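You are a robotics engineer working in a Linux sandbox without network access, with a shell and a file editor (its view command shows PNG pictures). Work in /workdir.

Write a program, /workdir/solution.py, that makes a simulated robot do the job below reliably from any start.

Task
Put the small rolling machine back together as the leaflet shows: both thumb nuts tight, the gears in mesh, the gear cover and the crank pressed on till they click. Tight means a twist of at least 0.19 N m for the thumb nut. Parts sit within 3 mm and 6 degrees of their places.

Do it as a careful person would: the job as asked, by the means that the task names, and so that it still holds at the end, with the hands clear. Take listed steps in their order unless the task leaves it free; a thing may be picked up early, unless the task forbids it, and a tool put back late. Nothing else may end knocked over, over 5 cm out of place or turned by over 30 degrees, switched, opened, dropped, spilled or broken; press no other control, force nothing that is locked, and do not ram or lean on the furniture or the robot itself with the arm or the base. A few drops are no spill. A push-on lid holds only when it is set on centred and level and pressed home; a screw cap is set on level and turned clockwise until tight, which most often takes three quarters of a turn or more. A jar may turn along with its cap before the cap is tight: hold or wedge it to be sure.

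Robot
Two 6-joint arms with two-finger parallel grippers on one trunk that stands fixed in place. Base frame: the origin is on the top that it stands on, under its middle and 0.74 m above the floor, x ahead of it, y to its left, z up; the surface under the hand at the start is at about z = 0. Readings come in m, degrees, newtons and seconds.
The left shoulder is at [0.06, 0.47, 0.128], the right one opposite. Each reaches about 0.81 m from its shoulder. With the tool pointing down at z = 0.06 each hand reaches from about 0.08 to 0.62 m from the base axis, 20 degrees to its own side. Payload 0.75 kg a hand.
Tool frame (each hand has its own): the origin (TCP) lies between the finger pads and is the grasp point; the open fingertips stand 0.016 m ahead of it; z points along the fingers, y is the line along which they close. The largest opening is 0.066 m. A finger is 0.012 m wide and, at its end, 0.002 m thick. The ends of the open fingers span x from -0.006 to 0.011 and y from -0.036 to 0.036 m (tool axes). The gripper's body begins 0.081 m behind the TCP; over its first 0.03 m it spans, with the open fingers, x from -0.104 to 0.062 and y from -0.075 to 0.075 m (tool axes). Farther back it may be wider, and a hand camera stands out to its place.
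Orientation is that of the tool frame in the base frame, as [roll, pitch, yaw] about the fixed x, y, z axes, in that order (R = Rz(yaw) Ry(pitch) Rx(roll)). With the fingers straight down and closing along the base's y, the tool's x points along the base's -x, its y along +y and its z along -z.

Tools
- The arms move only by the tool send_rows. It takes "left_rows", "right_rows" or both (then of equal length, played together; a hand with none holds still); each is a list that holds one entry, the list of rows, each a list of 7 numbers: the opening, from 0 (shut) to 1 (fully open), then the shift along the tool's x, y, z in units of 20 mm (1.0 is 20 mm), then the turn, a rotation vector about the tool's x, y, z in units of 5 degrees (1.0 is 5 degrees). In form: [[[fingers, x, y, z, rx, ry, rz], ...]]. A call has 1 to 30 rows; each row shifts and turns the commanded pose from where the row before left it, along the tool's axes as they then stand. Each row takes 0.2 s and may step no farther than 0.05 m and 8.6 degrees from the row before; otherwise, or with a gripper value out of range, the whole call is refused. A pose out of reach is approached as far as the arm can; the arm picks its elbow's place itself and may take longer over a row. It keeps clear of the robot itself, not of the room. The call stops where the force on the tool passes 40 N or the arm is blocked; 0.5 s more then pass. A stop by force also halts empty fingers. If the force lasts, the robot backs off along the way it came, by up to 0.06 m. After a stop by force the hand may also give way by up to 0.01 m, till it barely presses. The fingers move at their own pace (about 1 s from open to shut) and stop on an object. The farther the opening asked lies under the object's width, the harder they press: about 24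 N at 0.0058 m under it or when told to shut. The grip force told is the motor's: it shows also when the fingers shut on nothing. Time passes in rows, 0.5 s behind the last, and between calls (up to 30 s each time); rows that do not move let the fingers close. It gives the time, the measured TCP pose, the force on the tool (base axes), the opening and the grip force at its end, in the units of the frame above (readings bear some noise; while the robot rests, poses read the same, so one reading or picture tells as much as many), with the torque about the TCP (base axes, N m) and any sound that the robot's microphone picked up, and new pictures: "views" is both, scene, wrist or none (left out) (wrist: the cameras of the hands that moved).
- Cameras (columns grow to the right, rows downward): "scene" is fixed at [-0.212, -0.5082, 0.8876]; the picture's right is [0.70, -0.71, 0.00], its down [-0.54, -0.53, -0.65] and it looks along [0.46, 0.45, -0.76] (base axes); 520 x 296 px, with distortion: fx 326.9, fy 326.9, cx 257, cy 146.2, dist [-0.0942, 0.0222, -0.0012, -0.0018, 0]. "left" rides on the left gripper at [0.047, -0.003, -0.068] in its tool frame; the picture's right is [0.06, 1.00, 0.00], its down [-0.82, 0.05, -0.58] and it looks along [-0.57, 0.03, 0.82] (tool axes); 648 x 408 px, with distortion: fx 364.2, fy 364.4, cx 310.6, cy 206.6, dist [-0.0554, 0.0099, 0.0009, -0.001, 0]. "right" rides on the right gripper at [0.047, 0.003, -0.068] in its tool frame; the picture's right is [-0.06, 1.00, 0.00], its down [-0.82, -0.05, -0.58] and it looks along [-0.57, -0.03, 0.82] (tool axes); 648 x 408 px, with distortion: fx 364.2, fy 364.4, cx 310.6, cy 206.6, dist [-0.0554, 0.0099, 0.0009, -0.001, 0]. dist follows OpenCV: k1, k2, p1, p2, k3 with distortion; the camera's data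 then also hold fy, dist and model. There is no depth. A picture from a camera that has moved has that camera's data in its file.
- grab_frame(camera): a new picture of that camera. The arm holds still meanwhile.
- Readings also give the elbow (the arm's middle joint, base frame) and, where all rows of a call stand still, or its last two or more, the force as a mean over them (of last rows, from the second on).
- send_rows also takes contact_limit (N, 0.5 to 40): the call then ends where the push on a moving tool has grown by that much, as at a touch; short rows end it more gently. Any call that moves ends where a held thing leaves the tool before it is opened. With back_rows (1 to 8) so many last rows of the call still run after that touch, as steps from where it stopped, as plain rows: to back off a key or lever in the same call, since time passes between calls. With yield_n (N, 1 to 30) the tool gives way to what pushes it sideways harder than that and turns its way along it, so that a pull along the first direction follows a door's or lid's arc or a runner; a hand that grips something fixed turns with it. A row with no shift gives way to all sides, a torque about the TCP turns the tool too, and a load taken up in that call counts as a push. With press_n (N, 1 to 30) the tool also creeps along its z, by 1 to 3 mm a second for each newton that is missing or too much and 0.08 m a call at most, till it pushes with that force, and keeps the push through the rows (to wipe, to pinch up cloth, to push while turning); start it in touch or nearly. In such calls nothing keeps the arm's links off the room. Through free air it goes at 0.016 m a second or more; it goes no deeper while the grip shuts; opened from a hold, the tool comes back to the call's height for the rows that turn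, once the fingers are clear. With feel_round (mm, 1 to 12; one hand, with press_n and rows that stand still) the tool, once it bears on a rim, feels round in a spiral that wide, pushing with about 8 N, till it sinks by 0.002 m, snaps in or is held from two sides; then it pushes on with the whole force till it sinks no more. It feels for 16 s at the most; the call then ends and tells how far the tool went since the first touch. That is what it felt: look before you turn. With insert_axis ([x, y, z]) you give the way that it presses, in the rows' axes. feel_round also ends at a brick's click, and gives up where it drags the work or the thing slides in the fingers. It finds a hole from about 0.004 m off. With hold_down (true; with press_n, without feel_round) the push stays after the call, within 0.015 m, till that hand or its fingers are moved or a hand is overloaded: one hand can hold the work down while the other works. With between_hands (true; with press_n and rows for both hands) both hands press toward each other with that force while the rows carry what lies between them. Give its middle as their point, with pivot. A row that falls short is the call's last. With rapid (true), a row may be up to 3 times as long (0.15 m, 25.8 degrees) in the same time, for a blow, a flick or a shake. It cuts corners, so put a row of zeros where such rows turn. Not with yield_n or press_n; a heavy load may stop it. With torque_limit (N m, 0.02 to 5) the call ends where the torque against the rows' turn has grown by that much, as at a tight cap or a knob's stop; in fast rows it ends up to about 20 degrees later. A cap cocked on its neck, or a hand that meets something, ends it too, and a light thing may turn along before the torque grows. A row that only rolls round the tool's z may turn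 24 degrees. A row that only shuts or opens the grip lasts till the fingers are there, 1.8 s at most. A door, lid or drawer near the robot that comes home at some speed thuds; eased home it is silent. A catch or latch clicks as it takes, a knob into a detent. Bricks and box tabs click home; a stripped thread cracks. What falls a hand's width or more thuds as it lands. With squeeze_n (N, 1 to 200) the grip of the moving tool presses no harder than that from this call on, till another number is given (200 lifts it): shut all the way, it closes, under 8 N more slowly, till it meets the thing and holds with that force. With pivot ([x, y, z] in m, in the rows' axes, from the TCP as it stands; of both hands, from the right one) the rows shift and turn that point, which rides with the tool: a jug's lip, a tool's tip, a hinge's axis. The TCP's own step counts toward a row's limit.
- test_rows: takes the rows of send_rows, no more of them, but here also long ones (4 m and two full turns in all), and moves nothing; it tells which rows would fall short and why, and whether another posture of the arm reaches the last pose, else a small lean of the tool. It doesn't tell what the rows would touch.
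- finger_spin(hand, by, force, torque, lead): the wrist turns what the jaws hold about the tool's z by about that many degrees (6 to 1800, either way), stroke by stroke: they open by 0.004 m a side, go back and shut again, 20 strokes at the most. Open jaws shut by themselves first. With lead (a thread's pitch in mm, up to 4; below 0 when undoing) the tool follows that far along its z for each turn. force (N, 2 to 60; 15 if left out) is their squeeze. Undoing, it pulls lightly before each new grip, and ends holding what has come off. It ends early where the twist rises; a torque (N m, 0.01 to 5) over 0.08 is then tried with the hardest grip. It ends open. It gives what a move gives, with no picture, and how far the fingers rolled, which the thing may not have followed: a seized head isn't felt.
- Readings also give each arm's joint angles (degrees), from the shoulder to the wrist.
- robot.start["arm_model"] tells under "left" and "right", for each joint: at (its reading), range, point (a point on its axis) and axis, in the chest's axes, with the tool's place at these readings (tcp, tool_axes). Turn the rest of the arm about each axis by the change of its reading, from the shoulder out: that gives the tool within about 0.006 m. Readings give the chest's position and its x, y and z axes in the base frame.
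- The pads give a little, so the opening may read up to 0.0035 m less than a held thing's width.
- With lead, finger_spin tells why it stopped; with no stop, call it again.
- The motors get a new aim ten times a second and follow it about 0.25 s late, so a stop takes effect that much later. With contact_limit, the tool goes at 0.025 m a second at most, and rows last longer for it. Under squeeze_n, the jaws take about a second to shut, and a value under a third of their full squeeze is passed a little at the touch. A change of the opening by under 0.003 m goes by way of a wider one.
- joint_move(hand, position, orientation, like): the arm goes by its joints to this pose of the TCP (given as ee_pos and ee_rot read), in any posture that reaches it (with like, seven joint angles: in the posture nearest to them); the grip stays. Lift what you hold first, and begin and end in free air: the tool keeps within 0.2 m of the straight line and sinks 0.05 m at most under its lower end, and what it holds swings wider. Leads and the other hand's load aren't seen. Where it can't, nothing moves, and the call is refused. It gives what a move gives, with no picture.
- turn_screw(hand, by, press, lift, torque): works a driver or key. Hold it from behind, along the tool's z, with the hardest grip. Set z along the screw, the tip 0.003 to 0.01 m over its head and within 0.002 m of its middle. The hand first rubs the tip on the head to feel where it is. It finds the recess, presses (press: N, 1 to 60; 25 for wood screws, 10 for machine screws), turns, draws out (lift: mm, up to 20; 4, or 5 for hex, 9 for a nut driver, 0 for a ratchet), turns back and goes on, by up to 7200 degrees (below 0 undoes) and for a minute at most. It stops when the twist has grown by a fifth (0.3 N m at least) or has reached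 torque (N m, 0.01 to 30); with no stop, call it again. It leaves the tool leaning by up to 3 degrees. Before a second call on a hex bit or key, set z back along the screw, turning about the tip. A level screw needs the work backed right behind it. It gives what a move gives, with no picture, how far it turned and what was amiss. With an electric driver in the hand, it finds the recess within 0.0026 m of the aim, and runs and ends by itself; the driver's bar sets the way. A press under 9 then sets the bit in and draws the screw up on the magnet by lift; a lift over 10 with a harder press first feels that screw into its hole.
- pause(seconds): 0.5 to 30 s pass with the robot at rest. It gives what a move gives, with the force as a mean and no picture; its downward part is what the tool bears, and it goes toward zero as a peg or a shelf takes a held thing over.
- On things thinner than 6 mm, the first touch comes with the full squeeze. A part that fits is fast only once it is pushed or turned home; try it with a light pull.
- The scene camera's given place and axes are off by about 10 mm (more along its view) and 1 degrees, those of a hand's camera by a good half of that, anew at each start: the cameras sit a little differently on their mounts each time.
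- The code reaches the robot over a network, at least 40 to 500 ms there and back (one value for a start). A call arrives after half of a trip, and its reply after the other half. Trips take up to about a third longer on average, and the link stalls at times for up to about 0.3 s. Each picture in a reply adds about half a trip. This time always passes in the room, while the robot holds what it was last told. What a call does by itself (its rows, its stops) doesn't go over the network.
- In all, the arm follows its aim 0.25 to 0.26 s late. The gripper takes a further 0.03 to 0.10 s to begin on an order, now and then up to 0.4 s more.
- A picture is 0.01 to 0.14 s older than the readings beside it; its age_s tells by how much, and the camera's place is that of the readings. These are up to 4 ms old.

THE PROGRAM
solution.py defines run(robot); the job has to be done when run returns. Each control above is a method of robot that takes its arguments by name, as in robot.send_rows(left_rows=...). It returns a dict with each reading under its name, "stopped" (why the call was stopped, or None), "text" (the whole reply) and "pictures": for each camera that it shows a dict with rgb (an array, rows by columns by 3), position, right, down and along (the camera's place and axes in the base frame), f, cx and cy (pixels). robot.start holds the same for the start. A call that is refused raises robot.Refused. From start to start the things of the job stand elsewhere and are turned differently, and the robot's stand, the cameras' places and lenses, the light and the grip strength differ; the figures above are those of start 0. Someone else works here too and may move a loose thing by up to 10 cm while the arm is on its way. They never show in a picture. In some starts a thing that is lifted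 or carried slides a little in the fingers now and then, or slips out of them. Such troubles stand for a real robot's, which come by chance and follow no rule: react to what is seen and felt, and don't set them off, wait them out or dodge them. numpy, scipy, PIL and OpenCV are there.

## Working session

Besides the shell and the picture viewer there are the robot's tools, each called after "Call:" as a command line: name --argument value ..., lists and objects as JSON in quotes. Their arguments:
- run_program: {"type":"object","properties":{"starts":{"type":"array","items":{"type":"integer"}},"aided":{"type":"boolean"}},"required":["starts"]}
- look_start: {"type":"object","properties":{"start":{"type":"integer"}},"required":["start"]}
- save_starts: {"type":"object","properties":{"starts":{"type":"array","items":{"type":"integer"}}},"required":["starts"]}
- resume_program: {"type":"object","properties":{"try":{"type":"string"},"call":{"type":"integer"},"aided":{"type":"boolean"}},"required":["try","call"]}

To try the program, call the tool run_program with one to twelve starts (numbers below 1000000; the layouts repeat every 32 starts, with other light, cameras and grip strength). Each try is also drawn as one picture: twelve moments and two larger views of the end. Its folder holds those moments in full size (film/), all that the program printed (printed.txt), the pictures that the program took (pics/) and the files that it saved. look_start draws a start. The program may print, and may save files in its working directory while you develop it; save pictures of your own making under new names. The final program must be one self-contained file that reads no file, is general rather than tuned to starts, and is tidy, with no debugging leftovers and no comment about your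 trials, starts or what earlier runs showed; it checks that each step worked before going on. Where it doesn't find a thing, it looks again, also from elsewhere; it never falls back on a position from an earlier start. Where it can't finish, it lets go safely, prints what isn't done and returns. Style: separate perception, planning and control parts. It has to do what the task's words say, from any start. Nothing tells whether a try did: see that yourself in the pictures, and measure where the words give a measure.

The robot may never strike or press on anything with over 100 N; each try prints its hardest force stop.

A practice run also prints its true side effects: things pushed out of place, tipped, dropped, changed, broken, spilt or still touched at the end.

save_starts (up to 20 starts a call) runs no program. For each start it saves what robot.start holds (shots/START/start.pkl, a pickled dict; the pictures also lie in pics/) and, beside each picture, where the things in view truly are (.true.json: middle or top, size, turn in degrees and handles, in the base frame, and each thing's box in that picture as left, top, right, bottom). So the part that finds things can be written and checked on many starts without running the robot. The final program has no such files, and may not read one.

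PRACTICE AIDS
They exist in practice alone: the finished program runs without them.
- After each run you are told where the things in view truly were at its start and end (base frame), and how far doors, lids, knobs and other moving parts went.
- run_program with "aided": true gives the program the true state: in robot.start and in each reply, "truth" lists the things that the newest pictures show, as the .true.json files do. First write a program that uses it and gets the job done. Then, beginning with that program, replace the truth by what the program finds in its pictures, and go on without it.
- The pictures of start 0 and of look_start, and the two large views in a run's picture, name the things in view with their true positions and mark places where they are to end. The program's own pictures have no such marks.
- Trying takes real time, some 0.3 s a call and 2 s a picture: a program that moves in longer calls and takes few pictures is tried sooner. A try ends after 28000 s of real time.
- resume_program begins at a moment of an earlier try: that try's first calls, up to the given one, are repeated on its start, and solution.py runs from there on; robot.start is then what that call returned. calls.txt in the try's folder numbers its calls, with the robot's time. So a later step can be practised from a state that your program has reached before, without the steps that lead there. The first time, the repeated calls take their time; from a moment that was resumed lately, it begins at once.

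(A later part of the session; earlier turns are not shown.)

```bash
cd /workdir; cat src/k_fetch.py; cat src/i_arm.py; cat src/f_bench.py
```

```text
# ---------------------------------------------------------------------------
# Control: fetching parts
# ---------------------------------------------------------------------------

class Fetcher:
    """Brings a part into the hand of an arm that can take it to its goal."""

    RELAY_COST = 1.5

    def __init__(self, crew):
        self.crew, self.bench = crew, crew.bench
        self.source, self.places, self.tried = None, [], {arm: [] for arm in crew.arms}

    def fetch(self, shape, goal, twins_goal):
        """Gives the arm that then holds the part."""
        doubts = misses = 0
        for _ in range(24):
            if not any(part.shape is shape for part in self.bench.parts):
                self.find_again(shape, self.bench.machine.middle)
            parts = [part for part in self.bench.parts if part.shape is shape]
            cost, arm, part, relay = self.choose(parts, goal, twins_goal)
            if cost == np.inf:
                if not (doubts and any(self.shove(part) for part in parts)):
                    doubts += 1
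                if doubts == 3:
                    raise Trouble("no arm can bring the %s to its place" % shape.name)
                for part in parts:
                    self.sight(self.crew.nearest(part.middle), part)
            elif not self.sight(arm, part):
                continue
            elif not self.take(arm, part, relay or goal):
                misses += 1
                if misses % 4 == 0 and self.shove(part):
                    self.sight(self.crew.active, part)
            elif relay:
                self.put_down(arm, relay)
            else:
                return arm
        raise Trouble("the %s could not be picked up" % shape.name)

    def choose(self, parts, goal, twins_goal):
        """(cost, arm, part, relay) for the part that suits the goal best, with an eye to where its twin has to go."""
        plans = []
        for part in parts:
            cost, arm, relay = self.plan(part, goal)
            if twins_goal and is_tall(part.shape):
                cost += sum(min(self.plan(twin, twins_goal)[0], 50) for twin in parts if twin is not part)
            plans.append((cost, arm, part, relay))
        return min(plans, key=lambda plan: plan[0])

    def planner(self, arm, part):
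        return GripPlanner(self.crew.space(arm, part), part.shape, self.tried[arm])

    def berth_of(self, part):
        """Where a part waits; it has to rise until it is off whatever goes through it."""
        points, lowest = self.bench.machine.skin, part.heights[0]
        through = points[part.distance(points * [1, 1, 0] + part.middle * Z) < 0, 2]
        least = (36 if part.shape is TUBE else 30) * MM
        return Berth(part.pose, max(through.max(initial=0) + 8 * MM - lowest, least))

    def plan(self, part, goal):
        """(cost, arm, relay): who takes the part, and where it is laid down for a new grip, if it must be."""
        arms, source = self.crew.arms, self.berth_of(part)
        planners = [self.planner(arm, part) for arm in arms]
        plans = [(planner.plan(source, goal)[0], arm, None) for planner, arm in zip(planners, arms)]
        if min(plan[0] for plan in plans) > self.RELAY_COST + 1.5 + 3 * is_tall(part.shape):
            cost, giver, relay = plan_relay(planners, source, goal, self.bench.table.room(self.bench.things(part)))
            plans.append((cost + self.RELAY_COST, arms[giver], relay))
        say("plans", part.shape.name, ["%.1f" % plan[0] for plan in plans])  #dev
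        return min(plans, key=lambda plan: plan[0])

    def sees(self, picture, part, spread):
        """Correct a part's pose by a picture; gives how well it shows the part there."""
        near = self.bench.near(part)
        fit = locate(picture, part.shape, part.pose, spread, near)
        seen = Thing(part.shape, fit.pose)
        if fit.count < 16 or not is_new(seen, [twin for twin in near if twin.shape is part.shape]) \
                or fit.support < 0.75 and not has_its_tint(picture, seen):
            return 0
        if part.shape in (BUSH, NUT, GEAR, WIPER) and part.heights[0] < 3 * MM and part.heights[1] < 0.04:
            # The width of so small a thing tells less of its distance than the table does.
            sight = seen.middle - picture.pose[:3, 3]
            fit.pose[:3, 3] += 0.65 * (part.middle - seen.middle)[2] * sight / sight[2]
        if fit.support > 0.5:
            part.pose = fit.pose
        return fit.support

    def sight(self, arm, part):
        """Look at a part from near by; if it is not there, search for it and tell so."""
        shape, pictures, stands = part.shape, [], lean_of(part.pose) < 10 * DEG
        target = apply(part.pose, [0, 0, shape.bounds[1, 2] - 5 * MM]) if stands else part.middle
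        farther = 0.03 * (shape is PLATE) if stands else 0.7 * shape.size
        lean = 1.5 if is_tall(shape) and stands else 0.3
        arm.set_fingers(FULL_OPENING)
        for distance, bearing, across in ((0.15, 0, 5), (0.2, 1, 9), (0.2, -1, 9)):
            bearing += len(self.tried[arm])
            picture = self.crew.look(arm, target, distance + farther, bearing, 0.4, self.bench.near(part))
            if picture:
                if self.sees(picture, part, rest_spread(shape, part.pose, across, 1.5, lean, 0.8 * across)) > 0.5:
                    return True
                pictures.append(picture)
        if pictures:
            say("MISSING", shape.name)  #dev
            self.bench.parts.remove(part)
            self.find_again(shape, part.middle, pictures)
        return not pictures

    def take(self, arm, part, goal):
        """Pick a part up; tells whether the arm then holds it."""
        self.source = self.berth_of(part)
        _, grip = self.planner(arm, part).plan(self.source, goal)
        if grip is None:
            return False
        part.pose = part.pose @ grip.symmetry
        self.tried[arm].append(part.pose @ grip.tool)
        if not self.close_on(arm, part, grip):
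            return False
        T = part.pose @ grip.tool
        astray = untwist(inv(arm.tool) @ T) * [1, 0, 1, 0, 1, part.shape is CRANK]
        arm.load, arm.pinch = Thing(part.shape, twist(astray) @ inv(grip.tool)), grip.pinch
        self.bench.parts.remove(part)
        arm.move(pose(p=self.source.rise * way_up(T)) @ arm.tool)
        arm.see_load(arm.picture(), fresh=True)
        self.places = []
        return True

    def close_on(self, arm, part, grip):
        """Go to a grip and shut the fingers; tells whether the part is between them."""
        shape, width, T = part.shape, grip.pinch.width * MM, part.pose @ grip.tool
        above = pose(p=max(clearing(part, T), 0.025) * way_up(T))
        arm.set_fingers(width + SPARE)
        if not self.crew.gets_to(arm, above @ T):
            return False
        wanted = 0.5 if attitude_cost(T) < 0.6 else 0.2
        if self.sees(arm.picture(), part, rest_spread(shape, part.pose, 1.4, 0.8, 0.3)) < wanted:
            return False
        T = part.pose @ over_ground(grip.tool, part)
        if self.reach(arm, T):
            arm.set_fingers(0)
        say("pick", arm.side, shape.name, "tilt %.0f" % (np.arcsin(T[2, 0]) / DEG), "lean %.0f" % (lean_of(part.pose) / DEG), six(inv(T) @ arm.tool), "open", arm.opening, arm.reply[arm.side + "_grasp_force"], arm.force)  #dev
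        if not -3.5 * MM < arm.opening - width < 2.5 * MM:
            arm.set_fingers(width + SPARE)
            arm.move(above @ T)
            arm.aim_known = False
            return False
        return True

    @staticmethod
    def reach(arm, T):
        """Lower the open fingers to a pose, or to the ground just before it; tells whether they got there."""
        near = pose(p=6 * MM * way_up(T)) @ T
        stopped = arm.move(near)
        arm.settle(near, 2 * MM, 2 * MM, DEG, PAD, 2)
        drift = arm.drift
        stopped = stopped or arm.move(T)
        arm.settle(T, 1.1 * MM, 0.9 * MM, 0.8 * DEG, PAD)
        short = (apply(arm.tool, PAD) - apply(T, PAD))[2]
        if arm.bears and short < 3.5 * MM:
            say("NOTE ground", short / MM, arm.force)  #dev
            T, arm.drift = shift(z=short + 1.8 * MM) @ T, drift
            arm.move(T, free=False)
            arm.settle(T, 1.1 * MM, 0.9 * MM, 0.8 * DEG, PAD, 2)
        return not stopped and norm(apply(arm.tool, PAD) - apply(T, PAD)) < 3.5 * MM

    def shove(self, part):
        """Push a fallen part to where there is more room round it; tells whether there was a way to."""
        if is_tall(part.shape) and lean_of(part.pose) < 10 * DEG:
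            return False
        crew, room = self.crew, self.bench.table.room(self.bench.things(part))
        plans = [(*plan_shove(crew.space(arm, part, hand=hand_shape(0)), part, room), arm) for arm in crew.arms]
        _, first, way, arm = min(plans, key=lambda plan: plan[0])
        if first is None:
            return False
        above = shift(z=max(clearing(part, first), 0.025))
        arm.set_fingers(0)
        if not crew.gets_to(arm, above @ first):
            return False
        if self.reach(arm, first):
            start = arm.tool
            for T in (pose(p=t * way) @ start for t in (0.25, 0.5, 0.75, 1)):
                if arm.move(T, pace=0.004, free=False) or norm((T - arm.tool)[:3, 3]) > 8 * MM:
                    break
            way = (arm.tool - start)[:3, 3] * [1, 1, 0]
            say("NOTE shoved", arm.side, part.shape.name, way / MM, arm.force)  #dev
            part.pose = pose(p=way - 7 * MM * unit(way)) @ part.pose
            arm.move(pose(p=2 * MM * Z - 5 * MM * unit(way)) @ arm.tool, free=False)
        arm.move(above @ arm.tool)
        return True

    def put_down(self, arm, berth):
        """Set the load on a berth, or else on the table wherever that can be done, and enter it there."""
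        shape, space = arm.load.shape, self.crew.space(arm, hand=hand_on(arm.pinch))
        room = self.bench.table.room(self.bench.things())
        rests = resting(shape)[::-1 if is_tall(shape) and shape is not TUBE else 1]
        farness = partial(softness, arm.chain)
        others = (other for rest in rests for berths in table_berths(room, shape, rest, farness) for other in berths)
        for berth in itertools.chain([berth], others):
            for _, place in place_options(space, shape, inv(arm.load.pose), berth)[:1]:
                return self.set_on(arm, place, berth.rise)
        raise Trouble("there is no place for the %s" % shape.name)

    def set_on(self, arm, place, rise):
        self.crew.go(arm, arm.joints_for(shift(z=rise) @ place @ inv(arm.load.pose)))
        arm.see_load(arm.picture())
        T = place @ inv(arm.load.pose)
        arm.move(shift(z=rise) @ T)
        arm.settle(shift(z=rise) @ T, point=arm.load.pose[:3, 3], up=3 * MM, tries=3)
        arm.move(shift(z=4 * MM) @ T)
        arm.settle(shift(z=4 * MM) @ T, MM, 1.5 * MM, point=arm.load.pose[:3, 3], tries=3)
        arm.move(shift(z=-MM) @ T, pace=0.003, free=False)
        part = settled(arm.let_go(), 10 * DEG)
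        self.bench.parts.append(part)
        say("put", arm.side, part.shape.name, "tilt %.0f" % (np.arcsin(T[2, 0]) / DEG), "lean %.0f" % (lean_of(part.pose) / DEG), part.middle / MM)  #dev
        arm.move(shift(z=max(clearing(part, arm.tool), 0.025)) @ arm.tool)

    def find_again(self, shape, near, pictures=()):
        """Look for a part that has been moved or dropped, and enter it."""
        self.places.append(near)
        self.bench.parts.append(self.crew.look_for(shape, self.places, self.bench.things(), pictures))
        say("FOUND", shape.name, self.bench.parts[-1].middle / MM, "lean %.0f" % (lean_of(self.bench.parts[-1].pose) / DEG))  #dev


# ---------------------------------------------------------------------------
# Control: one arm
# ---------------------------------------------------------------------------

FULL_OPENING = 0.066


class Dropped(Exception):
    """A part has left the fingers."""

    def __init__(self, part):
        super().__init__("the %s slipped out of the fingers" % part.shape.name)
        self.part = part


class Arm:
    """Moves an arm by its joints, allowing for their friction, and takes its pictures."""

    PLAY = np.array([0.35, 0.48, 0.41, 0.16, 0.12, 0.33]) * DEG
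    STILL = np.array([0.1, 0.1, 0.13, 0.1, 0.1, 0.15]) * DEG

    def __init__(self, robot, side):
        self.robot, self.side = robot, side
        shoulder = np.add(robot.start["chest position"], robot.start["arm_model"][side]["point"][1])
        self.chain = Chain(side, shoulder)
        self.read(robot.start)
        self.mount = inv(self.chain.forward(self.q)) @ Picture(robot.start["pictures"][side]).pose
        self.aim, self.aim_known, self.drift, self.grip = self.q, False, np.zeros(6), 1.0
        self.load, self.pinch, self.last_picture, self.latched = None, None, None, False

    def read(self, reply):
        self.reply = reply
        R = Rotation.from_euler("xyz", reply[self.side + "_ee_rot"], degrees=True).as_matrix()
        rough = np.delete(reply[self.side + "_joint angles"], 2) * DEG
        q = self.chain.inverse(pose(R, reply[self.side + "_ee_pos"]))
        self.q = q if q is not None and np.abs(q - rough).max() < DEG else rough
        self.opening = reply[self.side + "_opening"]
        self.force = np.array(reply[self.side + "_contact_force"])
        self.torque = np.array(reply[self.side + "_wrist_torque"])

    @property
    def tool(self):
        return self.chain.true_pose(self.q)

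    @property
    def held(self):
        """The load where it is now."""
        return Thing(self.load.shape, self.tool @ self.load.pose)

    @property
    def bears(self):
        """Whether the hand or its load presses on something below."""
        return self.force[2] > 9

    def bias(self, q):
        """How far a joint's aim must lie from it to bear the arm's weight."""
        upper, _, hand = self.chain.levers(q)
        prior = [0, -0.68 - 0.5 * upper - 0.4 * hand, -0.47 - 0.7 * upper + 0.6 * hand, 0, 0.2 * upper - hand, 0]
        return np.array(prior) * DEG + self.drift

    def take_aim(self, aim):
        """Give the arm an aim outright, so that the rows go on from a known one; tells whether it took it."""
        T = self.chain.forward(aim)
        angles = Rotation.from_matrix(T[:3, :3]).as_euler("xyz", degrees=True)
        try:
            self.read(self.robot.joint_move(hand=self.side, position=T[:3, 3].tolist(), orientation=angles.tolist(),
                                            like=list(self.reply[self.side + "_joint angles"])))
        except self.robot.Refused:
            return False
        self.aim, self.aim_known, self.drift = aim, True, np.zeros(6)
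        return True

    def draw_in(self):
        """Take a first aim, a little up and with the elbow well bent."""
        here = self.chain.forward(self.q)
        for back in (0.0, 0.03, 0.06, 0.09, 0.12):
            inward = unit((self.chain.shoulder - here[:3, 3]) * [1, 1, 0])
            aim = self.chain.inverse(pose(p=0.025 * Z + back * inward) @ here)
            if aim is not None and aim[2] > 45 * DEG and self.take_aim(aim):
                return

    def rows_along(self, aims, pace):
        rows, last = [], self.aim
        for q in aims:
            n = 1
            while True:
                poses = [self.chain.forward(last + (q - last) * i / n) for i in range(n + 1)]
                steps = np.array([untwist(inv(A) @ B) for A, B in zip(poses, poses[1:])])
                excess = max(norm(steps[:, :3]).max() / pace, norm(steps[:, 3:]).max() / (8.3 * DEG))
                if excess <= 1:
                    break
                n = max(n + 1, int(n * excess))
            for i, step in enumerate(steps):
                row = np.r_[self.grip, step[:3] / 0.02, step[3:] / (5 * DEG)]
                rows.append((row.tolist(), last + (q - last) * (i + 1) / n))
            last = q
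        return rows

    def send(self, aims, pace=0.04, **options):
        """Send the joints through these aims; tells why the arm stopped, if it did."""
        rows = self.rows_along(aims, pace)
        for first in range(0, len(rows), 30):
            batch = rows[first:first + 30]
            self.read(self.robot.send_rows(**{self.side + "_rows": [[row for row, _ in batch]]}, **options))
            stopped = self.reply["stopped"] or ("out of reach" if "out of reach" in self.reply["text"] else None)
            self.aim, self.aim_known = (self.q, False) if stopped else (batch[-1][1], self.aim_known)
            for sound in re.findall(r"\b(?:snap|click|pop)\b", self.reply["text"]):
                self.latched = sound != "pop"
            if self.load and self.opening < 0.4 * self.pinch.width * MM:
                part, self.load = self.held, None
                raise Dropped(part)
            if stopped:
                return stopped
        return None

    def follow(self, path, free=True, **options):
        """Go through joint readings, with the aim ahead of each joint by its friction."""
        aims, last, sense = [], self.q, np.zeros(6)
        for q in path:
            moves = np.abs(q - last) > self.STILL
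            sense = np.where(moves, np.sign(q - last), sense)
            aims.append(q + self.bias(q) + sense * self.PLAY)
            last = np.where(moves, q, last)
        stopped = self.send(aims + aims[-1:], **options)
        if free and not stopped:
            lead = self.aim - self.q - self.bias(self.q)
            expected = np.where(sense != 0, sense * self.PLAY, np.clip(lead, -self.PLAY, self.PLAY))
            self.drift = np.clip(self.drift + 0.55 * (lead - expected), -2.5 * DEG, 2.5 * DEG)
        return stopped

    def joints_for(self, T):
        q = self.chain.joints_for(T, 3 * DEG)
        if q is None:
            raise Trouble("a pose is out of reach")
        return q

    def move(self, T, pace=0.012, **options):
        """Move the tool straight to a pose."""
        A = self.tool
        n = int(max(norm(T[:3, 3] - A[:3, 3]) / (0.8 * pace), norm(untwist(inv(A) @ T)[3:]) / (6 * DEG))) + 1
        return self.follow([self.joints_for(blend(A, T, (i + 1) / n)) for i in range(n)], **options)

    def settle(self, T, across=0.9 * MM, up=1.0 * MM, turn=0.6 * DEG, point=(0, 0, 0), tries=6, free=True):
        """Repeat a move until a point of the tool is near enough; the demand eases with each try."""
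        for n in range(tries):
            miss, ease = apply(T, point) - apply(self.tool, point), 1 + 0.12 * n
            near = norm(miss[:2]) < across * ease and abs(miss[2]) < up * ease
            if near and norm(untwist(inv(T) @ self.tool)[3:]) < turn * ease or self.bears and miss[2] < 0:
                break
            self.follow([self.joints_for(T)], free)

    def set_fingers(self, opening, **options):
        self.grip = float(np.clip(opening / FULL_OPENING, 0, 1))
        self.send([self.aim] * 2, **options)

    def let_go(self):
        """Open the fingers a little; gives the load as it was left."""
        part, self.load = self.held, None
        self.set_fingers(self.opening + RELEASE)
        return part

    def see_load(self, picture, others=(), fresh=False):
        """Find how the load sits in the fingers now."""
        shape, place = self.load.shape, self.load.pose
        axis = place[:3, 2 if abs(place[1, 2]) < 0.7 else 0]
        closing = unit(Y - axis[1] * axis)
        pinch = inv(place) @ pose(np.c_[np.cross(closing, axis), closing, axis], PAD)
        turn = 3 if shape in (GEAR, CRANK) else 0.5
        if shape is WIPER:
            picture.uncover(apply(self.held.pose, shape.corners[shape.corners[:, 2] > 0]))
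        swing = 0.2 if end_on(shape, apply(inv(place), self.mount[:3, 3])) > 0.25 else 1
        tight = (1, 0.3, 1, 0.4, 0.7 * swing, turn) if fresh else (0.4, 0.1, 0.5, 0.1, 0.2 * swing, turn / 3)
        fit = track(picture, shape, self.tool @ place, spread_about(pinch, *tight),
                    spread_about(pinch, 2, 0.3, 3, 0.4, 3 * swing, turn), others)
        if fit.support > 0.45:
            self.load.pose = inv(self.tool) @ fit.pose
        return fit.support > 0.45

    def picture(self):
        self.send([self.aim], views="wrist")
        picture = self.last_picture = Picture(self.reply["pictures"][self.side])
        picture.pose, picture.joints = self.tool @ self.mount, self.q
        picture.mask_fingers(self.mount, self.opening)
        return picture

    def preview(self, q):
        """The last picture's frame, moved to where the camera stands at these joints."""
        picture = copy.copy(self.last_picture)
        picture.pose = self.chain.true_pose(q) @ self.mount
        return picture


class Bench:
    """What is known of the table and the things on it."""

    FOG = 0.185

    def __init__(self, shoulders):
        self.fixtures = [Thing(MAST, np.eye(4))] + [Thing(FOOT, shift(x, y)) for x, y, _ in shoulders]
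        self.parts, self.machine, self.rack = [], None, None
        self.table = TableMap()
        self.floor = self.FOG
        self.read_map()

    def read_map(self):
        self.table.clear(self.things())
        self.wall, self.clutter = self.table.wall(), self.table.obstacles()

    def things(self, *skip):
        everything = self.fixtures + self.parts + [self.machine, self.rack]
        return [thing for thing in everything if thing and thing not in skip]

    def near(self, thing):
        """The things that may hide this one."""
        return [other for other in self.things(thing) if other.distance(thing.middle) < 0.15]

    def points(self, *skip):
        return np.vstack([self.clutter] + [thing.skin for thing in self.things(*skip)])
```

```bash
cd /workdir; cat src/c_kit.py | sed -n 120,226p; cat src/g_plan.py | sed -n 100,216p; ls runs/057_start96 ; ls runs/057_start96/pics | wc -l
```

```text
def nearest_rest(thing):
    """(angle, index, pose): the way of resting nearest to a thing's, and the like-looking pose that matches it."""
    T = thing.pose
    if thing.shape.period == 0:
        T = T @ upright((0, 0, 0), yaw_to(-T[2]))
    return min(((arc((T @ turn)[2, :3] @ rest[2, :3]), index, T @ turn) for turn in thing.shape.symmetries
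                for index, rest in enumerate(resting(thing.shape))), key=lambda option: round(option[0], 6))


def settled(thing, tolerance=4 * DEG):
    """A measured thing, put level and on the table if it nearly is."""
    angle, index, T = nearest_rest(thing)
    if angle < tolerance:
        up = T[:3, :3] @ resting(thing.shape)[index][2, :3]
        T = pose(p=thing.middle) @ pose(rot(angle * unit(np.cross(up, Z)))) @ pose(p=-thing.middle) @ T
    lowest = Thing(thing.shape, T).heights[0]
    return Thing(thing.shape, shift(z=-lowest * (lowest < 3.5 * MM)) @ T)


def is_tall(shape):
    return shape.bounds[1, 2] > 0.1


@dataclass(frozen=True, eq=False)
class Pinch:
    """A place on a part's axis at which the fingers can hold it; lengths in mm."""
    width: float             # between the fingers
    middle: float            # height of what they hold
    tips: float              # the fingertips stay above this height on a part that is set down upright
    turns: tuple = (0 * Z,)  # in degrees, from a tool that closes along the part's y
    pads: tuple = (1,)       # places across the pads, along the tool's x


PINCHES = {
    LONG_ROLLER: [Pinch(25, 104, 97)], SHORT_ROLLER: [Pinch(25, 104, 97)], TUBE: [Pinch(12, 93, 86)],
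    WIPER: [Pinch(20, 103, 96, pads=(4, 0)), Pinch(6, 103, 96, (90 * Z,))], PLATE: [Pinch(54, 2, -5)],
    BUSH: [Pinch(20, 10, 7.7)], NUT: [Pinch(24, 12, 8.5)], GEAR: [Pinch(28.5, 5, 2.3)],
    COVER: [Pinch(42, 13, 9), Pinch(26, 13, 9, (90 * X, -90 * X))],
    CRANK: [Pinch(16.8, 9, 4, (0 * Z, 180 * Z)), Pinch(16.8, 15, 5.5, (90 * Z, -90 * Z))],
}


@dataclass(eq=False)
class Berth:
    """A pose of a part, which it enters and leaves straight up and down over so much height."""
    pose: np.ndarray
    rise: float = 30 * MM
    falls: tuple = (0,)      # heights from which the part may be left to slide into it


@dataclass(frozen=True)
class Step:
    """Where a part goes in the machine; the heights are those of its foot, in mm."""
    shape: Shape
    x: float
    gates: tuple             # where it has to find its way onto or into something
    seat: float              # where it ends

    @property
    def rest(self):
        """Where it comes to rest when it is set on; a nut then stands on its thread."""
        return self.seat + THREAD * (self.shape is NUT)

    @property
    def clicks(self):
        return self.shape in (COVER, CRANK)

    def place(self, yaw=0.0):
        """The part's pose in the machine when it has been set on."""
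        return upright((self.x * MM, 0, self.rest * MM), yaw)

    def berth(self, machine, yaw):
        """A tube may be left to slide down the rest of its rod."""
        return Berth(machine.pose @ self.place(yaw), self.rise, (0, 0.03, 0.06) if self.shape is TUBE else (0,))

    @property
    def rise(self):
        """From there up to where it is free of the machine, in m."""
        return (max(self.gates[0], LONG_TOP * (self.shape is COVER)) + 8 - self.rest) * MM


LONG_TOP, SHORT_TOP, ROD_LEDGE, PLATE_TOP, GEAR_TOP, THREAD = 183, 167, 140, 142, 160, 7
STEPS = [
    Step(LONG_ROLLER, ROLLER_X, (DECK,), DECK - STUB), Step(SHORT_ROLLER, -ROLLER_X, (DECK,), DECK - STUB),
    Step(WIPER, SLOT_X, (DECK,), 14), Step(WIPER, -SLOT_X, (DECK,), 14),
    Step(TUBE, ROD_X, (ROD_TOP, ROD_LEDGE), DECK), Step(TUBE, -ROD_X, (ROD_TOP, ROD_LEDGE), DECK),
    Step(PLATE, 0, (LONG_TOP, SHORT_TOP, ROD_TOP, ROD_LEDGE), PLATE_SEAT),
    Step(BUSH, ROLLER_X, (LONG_TOP, PLATE_TOP), PLATE_SEAT), Step(BUSH, -ROLLER_X, (SHORT_TOP, PLATE_TOP), PLATE_SEAT),
    Step(NUT, ROD_X, (ROD_TOP,), PLATE_TOP), Step(NUT, -ROD_X, (ROD_TOP,), PLATE_TOP),
    Step(GEAR, ROLLER_X, (LONG_TOP,), 150), Step(GEAR, -ROLLER_X, (SHORT_TOP, GEAR_TOP), 150),
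    Step(COVER, 0, (GEAR_TOP,), PLATE_TOP), Step(CRANK, ROLLER_X, (LONG_TOP,), 168),
]


@lru_cache(None)
def machine_shape(done, without=None):
    """The machine after so many steps, if need be without the part of one of them."""
    shape = Shape("machine").join(HOUSING, 0, 0, done < 7)
    for step in STEPS[:done]:
        if step is not without:
            shape.join(step.shape, step.x, step.seat, done >= 7 and step.shape not in (GEAR, WIPER, TUBE))
    for side in (-1, 1):
        shape.flank(2.9, 143, ROD_TOP - 1, side * ROD_X, 2)
        if done >= 7:
            shape.ring(2.5, ROD_TOP, side * ROD_X)
    return shape
    def route(self, start, goal, margin):
        """Joint waypoints from start to goal: straight if that is free, else over or round the things."""
        ends = [(start, self.gap(start)), (goal, self.gap(goal))]
        known = {}

        def free(*path):
            for a, b in zip(path, path[1:]):
                key = (a.tobytes(), b.tobytes())
                if key not in known:
                    known[key] = self.sweep_is_free(a, b, margin, ends)
                if not known[key]:
                    return False
            return True

        outs, homes = self.ways_out(start), self.ways_out(goal)
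        for (_, out), (_, home) in sorted(itertools.product(outs, homes), key=lambda p: p[0][0] + p[1][0])[:60]:
            if free(*out) and free(*home) and free(out[-1], home[-1]):
                return (out + home[::-1])[1:]
        trees = [[way for _, way in ways if free(*way)] for ways in (outs, homes)]
        rng = np.random.default_rng(0)
        for n in range(900):
            grown, other = trees[n % 2], trees[1 - n % 2]
            q = grown[rng.integers(len(grown))][-1] + rng.normal(size=6) * rng.choice([3, 8, 20]) * DEG
            q = np.clip(q + rng.uniform(0, 0.4) * (other[0][0] - q), Chain.LOW, Chain.HIGH)
            way, back = (min(tree, key=lambda way: travel(way[-1], q)) for tree in (grown, other))
            if free(way[-1], q):
                grown.append(way + [q])
                if free(q, back[-1]):
                    path = (way + [q] + back[::-1])[::-1 if n % 2 else 1]
                    for i in range(len(path) - 2, 0, -1):
                        if free(path[i - 1], path[i + 1]):
                            del path[i]
                    return path[1:]
        return None


def travel(a, b):
    """About how far the hand's outermost points go between two sets of joints."""
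    return np.abs(b - a) @ [0.45, 0.45, 0.4, 0.22, 0.22, 0.12]


def arm_points(chain, q):
    """An arm that stands still, as an obstacle for the other one."""
    T, _, (shoulder, _, elbow, wrist, *_) = chain.links(q + chain.slack(q))
    things = [Thing(ARM_HAND, T)]
    for a, b in ((shoulder, elbow), (elbow, wrist)):
        along = unit(b - a)
        across = unit(np.cross(along, [0.1, 0.2, 1.3]))
        things.append(Thing(ARM_LINK, pose(np.c_[across, np.cross(along, across), along], a)))
    return np.vstack([thing.skin for thing in things])


def strain(q):
    """A cost that grows as joints near their limits and the wrist twists."""
    room = np.minimum(q - Chain.LOW, Chain.HIGH - q)
    return np.sum(np.maximum(0, 1 - room / (12 * DEG)) ** 2) + 0.15 * q[3] ** 2 + 0.05 * q[5] ** 2


def view_joints(chain, mount, target, distance, bearing, slant, roll):
    """Joints that show a target a little above the picture's middle, clear of the fingers.

    The camera stands at a slant off the vertical, on a bearing counted from that of the shoulder.
    """
    bearing += yaw_to(chain.shoulder - target)
    towards = -np.array([np.sin(slant) * np.cos(bearing), np.sin(slant) * np.sin(bearing), np.cos(slant)])
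    eye = target - distance * towards
    right = unit(np.cross(rot((yaw_to(eye - chain.shoulder) + roll) * Z)[:, 0], towards))
    R = np.c_[right, np.cross(towards, right), towards] @ rot(-14 * DEG * X)
    return chain.joints_for(pose(R, eye) @ inv(mount))


def plan_view(space, screens, mount, target, distance, bearing, slant):
    """Joints for a view of a target past the screens, as near to the wished one as may be; None if there are none."""
    changes = itertools.product((0, 0.03, 0.06, 0.1, 0.16), (0, 0.4, -0.4, 1.2, -1.2, np.pi), (0, -0.25, 0.25, 0.5),
                                (0, 0.6, -0.6, 1.2, -1.2, 2, -2, 3))
    best, least = None, np.inf
    for cost, (farther, aside, lower, roll) in sorted((np.abs(c) @ [8, 0.7, 2, 0.2], c) for c in changes):
        if cost > least:
            break
        q = view_joints(space.chain, mount, target, distance + farther, bearing + aside, slant + lower, roll)
        if q is None or cost + strain(q) > least or space.gap(q) < 18 * MM:
            continue
        eye = (space.chain.true_pose(q) @ mount)[:3, 3]
        if not any(thing.hides(target + 0.01 * np.array([X, Y, -X, -Y]), eye).any() for thing in screens):
            best, least = q, cost + strain(q)
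    return best


class Coverage:
    """Chooses views that show what has not been looked at, the likeliest places first."""

    ANGLES = (0, 0, 0), (0, 0.55, 0), (np.pi, 0.4, 0), (1.6, 0.45, 0), (-1.6, 0.45, 0), (0, 0.1, 1.5), (0, 0.1, -1.5)

    def __init__(self, cells, weights, arms):
        self.cells, self.weights = cells, weights / weights.sum()
        self.views = []
        targets = sheet_of(np.arange(-0.04, 0.62, 0.11), np.arange(-0.44, 0.6, 0.11)).reshape(-1, 3)
        for arm, target, view in itertools.product(arms, targets, self.ANGLES):
            q = view_joints(arm.chain, arm.mount, target, 0.35 + 0.06 * view[1], *view)
            if q is not None and strain(q) < 1:
                self.views.append((arm, q, self.shown(arm.preview(q))))

    def shown(self, picture):
        return picture.shows(self.cells) & (norm(self.cells - picture.pose[:3, 3]) < 0.45)

    def add(self, picture, things):
        shown = self.shown(picture)
        for thing in things:
            shown[shown] &= ~thing.hides(self.cells[shown], picture.pose[:3, 3])
        self.weights[shown] *= 0.2

    def next_view(self, active):
        """(gain, arm, joints) of the best view that is left, which is then spent."""
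        gains = [self.weights[shown].sum() * (1 if arm is active else 0.5) / (1 + travel(arm.q, q))
                 for arm, q, shown in self.views]
        arm, q, shown = self.views.pop(np.argmax(gains))
        return self.weights[shown].sum(), arm, q
calls.txt
film
film.png
pics
printed.txt
solution.py
750
```

```bash
cd /workdir; cat src/d_vision.py | sed -n 150,343p; ls x tools; cat x/pk.py x/dev.py x/e10.py
```

```text
    eye = picture.pose[:3, 3]
    own_eye = apply(inv(T), eye)
    points, tangents, signs = shape.edges(own_eye)
    seen = ~shape.hides(points, own_eye, -0.35 * MM)
    for other in others:
        seen &= ~other.hides(apply(T, points), eye)
    return points[seen], tangents[seen], signs[seen]


def linearise(picture, T, points, tangents):
    """Pixels, edge normals, and how a twist of the thing moves each pixel along its normal."""
    to_camera = inv(picture.pose) @ T
    pixels = picture.project(apply(to_camera, points))
    moves = np.stack([picture.project(apply(to_camera, points + 1e-5 * e)) - pixels for e in (X, Y, Z)], 1) / 1e-5
    along = unit(np.einsum("nk,nkc->nc", tangents, moves))
    normals = along[:, ::-1] * [-1, 1]
    slopes = np.einsum("nkc,nc->nk", moves, normals)
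    return pixels, normals, np.hstack([slopes, np.cross(points, slopes)])


def search(picture, shape, T, spread, others):
    """The best pose within the spread, by annealing a cloud of poses on the edge map."""
    rng = np.random.default_rng(0)
    points, tangents, signs = visible_edges(picture, shape, T, others)
    near = norm((picture.pixels(apply(T, points)) - picture.centre) / picture.size) < 0.8
    chosen = rng.permutation(np.flatnonzero(near))[:220]
    if len(chosen) < 8:
        return np.zeros(spread.shape[1])
    points, tangents, signs = points[chosen], tangents[chosen], signs[chosen]
    _, normals, J = linearise(picture, T, points, tangents)
    J = J @ spread
    wobble = np.sqrt(np.mean((J * J).sum(1)))
    if wobble < 0.7:
        return np.zeros(spread.shape[1])
    nx, ny = normals.T
    plain = signs == 0
    wanted = np.c_[(nx * nx - ny * ny) * plain, 2 * nx * ny * plain, nx * signs, ny * signs].astype(np.float32)
    to_camera = inv(picture.pose) @ T

    def scores(cloud, blur):
        twists = cloud @ spread.T
        R = (to_camera[:3, :3] @ Rotation.from_rotvec(twists[:, 3:]).as_matrix()).astype(np.float32)
        moved = points.astype(np.float32) @ R.transpose(0, 2, 1)
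        moved += apply(to_camera, twists[:, :3])[:, None].astype(np.float32)
        found = np.einsum("snc,nc->sn", sample(picture.edge_map(blur), picture.project(moved)), wanted)
        return np.minimum(found, 0.9).mean(1) - 0.003 * (cloud * cloud).sum(1)

    blurs = [b for b in (8, 4, 2) if b < wobble / 2] + [1, 1]
    cloud = rng.normal(size=(3000 if wobble > 4 else 800, spread.shape[1])) * 1.2
    cloud[0] = 0
    for blur in blurs:
        root = np.linalg.cholesky(np.linalg.inv(np.eye(J.shape[1]) + J.T @ J / len(J) / (0.6 * blur) ** 2))
        for keep in (40, 15):
            elite = cloud[np.argsort(-scores(cloud, blur))[:keep]]
            cloud = np.vstack([elite, np.repeat(elite, 400 // keep, 0)])
            cloud[keep:] += rng.normal(size=cloud[keep:].shape) @ root.T * rng.uniform(0.2, 1, (len(cloud) - keep, 1))
    return cloud[np.argmax(scores(cloud, 1))]


def locate(picture, shape, guess, spread, others=()):
    """Fit a shape to a picture, from a guess of its pose and the spread of that guess."""
    k = spread.shape[1]
    z = search(picture, shape, guess, spread, others)
    for reach in (3.0, 2.0, 1.5, 1.5):
        T = guess @ twist(spread @ z)
        points, tangents, signs = visible_edges(picture, shape, T, others)
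        seen = picture.shows(apply(T, points)) if len(points) else np.zeros(0, bool)
        if seen.sum() < 8:
            return Fit(guess, np.zeros((6, 6)), spread, 0.0, int(seen.sum()))
        pixels, normals, J = linearise(picture, T, points[seen], tangents[seen])
        offset, strength = picture.find_edges(pixels, normals, signs[seen], np.full(len(pixels), reach))
        share = np.clip(cKDTree(pixels).query(pixels, 2)[0][:, 1] / 1.5, 0.05, 1)
        trust = share * strength ** 2 / (strength ** 2 + 14.0 ** 2) / 0.45 ** 2
        A, step = J @ spread, np.zeros(k)
        for _ in range(5):
            miss = offset - A @ step
            weight = trust / (1 + (miss / (0.35 * reach)) ** 2) ** 2
            H = A.T @ (A * weight[:, None]) + np.eye(k)
            step = np.linalg.solve(H, A.T @ (weight * offset) - z)
        z = z + step
    hits = (np.abs(miss) < 0.9) * np.minimum(strength / 16, 1)
    after = spread @ np.linalg.cholesky(np.linalg.inv(H))
    return Fit(guess @ twist(spread @ z), J.T @ (J * weight[:, None]), after, share @ hits / share.sum(), len(pixels),
               share @ (1.5 * hits - 0.5))


def track(picture, shape, guess, tight, wide, others=()):
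    """Fit a shape that has most likely stayed where it was, but may have moved."""
    best = locate(picture, shape, guess, tight, others)
    for _ in range(3):
        moved = locate(picture, shape, best.pose, wide, others)
        if moved.evidence < best.evidence + 0.08 * abs(best.evidence) + 3:
            break
        best = moved
    return best


def doubt_left(picture, thing, spread, point, others):
    """How far sideways a point of a thing would still be in doubt after a fit, and from how many edge points."""
    points, tangents, _ = visible_edges(picture, thing.shape, thing.pose, others)
    seen = picture.shows(apply(thing.pose, points)) if len(points) else []
    if np.sum(seen) >= 8:
        A = linearise(picture, thing.pose, points[seen], tangents[seen])[2] @ spread / 1.5
        spread = spread @ np.linalg.cholesky(np.linalg.inv(A.T @ A + np.eye(A.shape[1])))
    return np.linalg.norm((spread[:3].T + np.cross(spread[3:].T, point))[:, :2]), np.sum(seen)


# ---------------------------------------------------------------------------
# Perception: calibrating a hand's camera and its arm
# ---------------------------------------------------------------------------

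def fit_mount(shots, mount):
    """How the camera sits on the hand, from (picture, opening) pairs that show the fingers."""
    tool = inv(mount)
    spread = spread_about(mount, 5, 5, 7, 0.5, 0.5, 0.5)
    support = []
    for picture, opening in shots:
        picture.pose = np.eye(4)
        fit = locate(picture, finger_shape(opening), tool, spread)
        support.append(fit.support)
        if fit.support > 0.7:
            tool, spread = fit.pose, fit.spread
    if max(support) <= 0.7:
        raise Trouble("the hand's camera does not show its fingers")
    return inv(tool)


class Calibration:
    """Joint offsets, sag and camera mount of an arm, from views of one thing on the table."""

    PRIOR = np.r_[np.array([1.5, 0.35, 0.35, 3, 3, 4, 0.2, 0.2, 0.3]) * DEG,
                  sigmas(0.5, 0.15, 0.4, 0.1, 0.3, 0.2), sigmas(30, 30, 0.3, 0.02, 0.02, 10)]
    SCATTER = np.diag(sigmas(0.25, 0.25, 0.25, 0.06, 0.06, 0.06) ** 2)

    def __init__(self, chain, mount, landmark):
        self.chain, self.first_mount, self.first_landmark = chain, mount, landmark
        self.x = np.r_[chain.offsets, chain.sag, np.zeros(12)]
        self.root = np.diag(self.PRIOR)
        self.views, self.misses = [], []

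    @property
    def agreeing(self):
        """How many views the calibration explains."""
        return np.sum(np.less(self.misses, 60))

    def mount(self, x=None):
        return twist((self.x if x is None else x)[9:15]) @ self.first_mount

    def landmark(self, x=None):
        return self.first_landmark @ twist((self.x if x is None else x)[15:])

    def seen_from(self, q, x):
        return inv(self.chain.forward(q + self.chain.slack(q, x[:6], x[6:9])) @ self.mount(x)) @ self.landmark(x)

    def miss(self, q, seen, x):
        D = inv(seen) @ self.seen_from(q, x)
        return np.r_[D[:3, 3], rotvec(D[:3, :3])]

    def slopes(self, q, seen):
        here = self.miss(q, seen, self.x)
        return np.array([self.miss(q, seen, self.x + e) - here for e in 1e-6 * np.eye(len(self.x))]).T / 1e-6

    def spread(self, q):
        """How far off the landmark may appear from these joints."""
        A = self.slopes(q, self.seen_from(q, self.x)) @ self.root
        return np.linalg.cholesky(2 * A @ A.T + 9 * self.SCATTER)

    def take_in(self, picture, shape):
        """Learn from a picture of the landmark; tells whether it shows the landmark well."""
        guess, q = self.landmark(), picture.joints
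        spreads = [spread_about(inv(guess) @ picture.pose, 10, 10, 8, 2.5, 2.5, 4)]
        if self.views:
            spreads.append(self.spread(q))
        # A wide search can settle on the outline with the lean still wrong, so a second one turns about the top face.
        leaning = spread_about(shape.points[0] * Z, 1.5, 1.5, 4, 3, 3, 1)
        fit = max((track(picture, shape, locate(picture, shape, guess, spread).pose, leaning, leaning)
                   for spread in spreads), key=lambda fit: fit.evidence)
        if fit.support > 0.75:
            self.add(q, inv(picture.pose) @ fit.pose, fit.information)
        return fit.support > 0.75

    def add(self, q, seen, information):
        covariance = np.linalg.inv(information + np.eye(6)) + self.SCATTER
        self.views.append((q, seen, np.linalg.inv(np.linalg.cholesky(covariance))))
        for _ in range(4):
            H, b, self.misses = np.diag(self.PRIOR ** -2), self.x / self.PRIOR ** 2, []
            for joints, found, whiten in self.views:
                r, A = whiten @ self.miss(joints, found, self.x), whiten @ self.slopes(joints, found)
                self.misses.append(r @ r)
                weight = 1 / (1 + r @ r / 30) if len(self.views) > 3 else 1
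                H, b = H + weight * A.T @ A, b + weight * A.T @ r
            self.x = self.x - np.linalg.solve(H, b)
        self.root = np.linalg.cholesky(np.linalg.inv(H))
        self.chain.offsets, self.chain.sag = self.x[:6], self.x[6:9]
tools:
build.py
cal18.py
cal18b.py
col.py
core.py
crops.py
d1.py
d2.py
d3.py
feas.py
fell.py
fellv.py
fingers.py
fits.py
held.py
hmove.py
hous.py
kin.py
lay.py
layplot.py
ld.py
lint.py
mont.py
moved.py
nuts.py
nutturn.py
pecks.py
plot.py
sl.py
sm.py
sub.py
t_cal.py
t_crank.py
t_end.py
t_fall.py
t_false.py
t_free.py
t_insp.py
t_load.py
t_lost.py
t_lost2.py
t_r2.py
t_rough.py
t_scan.py
t_search.py
t_shove.py
t_track.py
t_wip.py
wip.py
xlib.py

x:
dev.py
drop.py
e1.py
e10.py
e11.py
e12.py
e13.py
e14.py
e15.py
e16.py
e17.py
e18.py
e2.py
e3.py
e4.py
e5.py
e6.py
e7.py
e8.py
e9.py
lab.py
pk.py
import pickle,io,types
def _shapes():
    d={v.name:v for v in list(globals().values()) if isinstance(v,Shape)}
    for k in range(len(STEPS)+1): machine_shape(k).key=f'machine{k}';d[f'machine{k}']=machine_shape(k)
    for k in range(len(STEPS)+1):
        for i,t in enumerate(STEPS): machine_shape(k,t).key=f'machine{k}-{i}';d[f'machine{k}-{i}']=machine_shape(k,t)
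    return d
SHAPES=_shapes()
def key(sh): return getattr(sh,'key',sh.name)
class Pk(pickle.Pickler):
    def persistent_id(s,o):
        if isinstance(o,Shape): return ('shape',key(o)) if key(o) in SHAPES else ('none',0)
        if isinstance(o,type) and globals().get(o.__name__) is o and o.__module__==Shape.__module__: return ('class',o.__name__)
        if type(o).__name__=='Tap': return ('robot',0)
        if isinstance(o,Pinch): return ('pinch',[(k.name,i) for k,v in PINCHES.items() for i,p in enumerate(v) if p is o][0])
        if isinstance(o,Step): return ('step',[i for i,t in enumerate(STEPS) if t is o][0])
    def reducer_override(s,o):
        if isinstance(o,Picture): return (object.__new__,(Picture,),{k:(v.astype(np.uint8) if k=='free' else v) for k,v in o.__dict__.items() if k in('size','focal','centre','lens','pose','free','joints')})
        if isinstance(o,Arm): return (object.__new__,(Arm,),o.__dict__|dict(reply={k:v for k,v in o.reply.items() if k!='pictures'}))
        return NotImplemented
def dump(o,path):
    import gzip
    with gzip.open(path,'wb',1) as f: Pk(f).dump(o)
def load(path,robot=None):
    import gzip
    class U(pickle.Unpickler):
        def persistent_load(s,p): return SHAPES[p[1]] if p[0]=='shape' else globals()[p[1]] if p[0]=='class' else robot if p[0]=='robot' else STEPS[p[1]] if p[0]=='step' else PINCHES[SHAPES[p[1][0]]][p[1][1]] if p[0]=='pinch' else None
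    o=U(gzip.open(path,'rb')).load()
    if isinstance(o[0],Job):
        o[0].fetcher.tried={a:[] for a in o[0].crew.arms};o[0].fetcher.places=[]
        for a in o[0].crew.arms: a.__dict__.setdefault('latched',False)
    return o
import time,os,traceback
cv2.setNumThreads(1)
np.set_printoptions(precision=2,suppress=True,linewidth=220)
LOGF=open('log.txt','w');T0=time.time();TAP=[None];SHOTS=[];VERB=[0]
def say(*a): print(TAP[0].n if TAP[0] else 0,*a,file=LOGF,flush=True)
class Tap:
    def __init__(s,robot): s.r=robot;s.start=robot.start;s.Refused=robot.Refused;s.n=0;s.truth=list(robot.start.get('truth',[]));TAP[0]=s;s.clock=0
    def __getattr__(s,k):
        f=getattr(s.r,k)
        def g(**kw):
            d=f(**kw);s.n+=1;s.clock=d.get('clock',s.clock)
            if d.get('truth'): s.truth=d['truth']
            extra=[l for l in d['text'].split('\n') if not l.startswith(('clock','left_','right_','chest','left joints','right joints','stops so far','hardest press'))]
            if extra: say('   #',k,' | '.join(extra)[:400])
            return d
        return g
def six(D): return np.r_[D[:3,3]/MM,rotvec(D[:3,:3])/DEG]
_send=Arm.send
def send(s,aims,*a,**k):
    q0=s.q;c0=s.aim;r=_send(s,aims,*a,**k)
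    if VERB[0]: say('    ',s.side[0],len(aims),'daim',(aims[-1]-c0)/DEG,'dq',(s.q-q0)/DEG,'lead',(s.aim-s.q)/DEG,'p',s.tool[:3,3]/MM,'F',s.force)
    return r
Arm.send=send
_picture=Arm.picture
def picture(s):
    p=_picture(s);d=s.reply['pictures'][s.side];p.shot=dict(i=len(SHOTS),data={k:v for k,v in d.items() if k!='rgb'},jpg=cv2.imencode('.jpg',p.rgb,[1,96,cv2.IMWRITE_JPEG_SAMPLING_FACTOR,cv2.IMWRITE_JPEG_SAMPLING_FACTOR_444])[1],q=s.q,side=s.side,pose=p.pose,tool=s.tool,opening=s.opening,n=s.robot.n,truth=s.robot.truth,fits=[],tag='');SHOTS.append(p.shot);return p
Arm.picture=picture
_locate=locate;QUIET=('sightings','<genexpr>','fit_mount','confirm','resting_fits','<listcomp>')
def locate(p,shape,guess,spread,others=()):
    f=_locate(p,shape,guess,spread,others);who=sys._getframe(1).f_code.co_name
    if who=='track': return f
    if hasattr(p,'shot') and who not in QUIET:
        p.shot['fits'].append((key(shape),guess,f.pose,spread,[(key(t.shape),t.pose) for t in others]));p.shot['tag']=who
        say('   loc',p.shot['i'],who,key(shape),round(f.support,2),f.count,six(inv(guess)@f.pose).round(1))
    return f
import sys
def keep(obj,name):
    dump((obj,TAP[0].n,TAP[0].truth),f'state_{TAP[0].n}.gz');say('STATE',name,'clock %.0f wall %.0f cpu %.0f'%(TAP[0].clock,time.time()-T0,time.process_time()))
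def finish():
    import resource;pickle.dump(SHOTS,open('shots.pkl','wb'));say('END clock %.0f wall %.0f cpu %.0f MB %.0f'%(TAP[0].clock,time.time()-T0,time.process_time(),resource.getrusage(0).ru_maxrss/1024))
def true_pose(t): return upright([*t['centre'][:2],t['foot_top_z'][0]],t['yaw']*DEG)@shift(-.0327*(t['name']=='crank'))
_track=track
def track(p,shape,guess,tight,wide,others=()):
    f=_track(p,shape,guess,tight,wide,others);who=sys._getframe(1).f_code.co_name
    if hasattr(p,'shot'):
        p.shot['fits'].append((key(shape),guess,f.pose,(tight,wide),[(key(t.shape),t.pose) for t in others]));p.shot['tag']=who
        say('   trk',p.shot['i'],who,key(shape),round(f.support,2),f.count,six(inv(guess)@f.pose).round(1))
    return f
def short_trace():
    e=sys.exc_info();return repr(e[1])+' @ '+' < '.join('%s:%d'%(f.name,f.lineno) for f in traceback.extract_tb(e[2])[::-1])
def run(robot):
    if RESUME:
        job,n,truth=load(RESUME,Tap(robot));TAP[0].n=n
        for a in job.crew.arms: a.read(robot.start)
    else: job=Job(Tap(robot))
    try:
        job.assemble() if RESUME else job.run()
        say('RESULT done')
    except Exception:
        say('RESULT failed at',job.done,short_trace());keep(job,'failed')
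    try: job.stand_clear()
    except Exception: say('CLEAR',short_trace())
    finish()
RESUME=None
```

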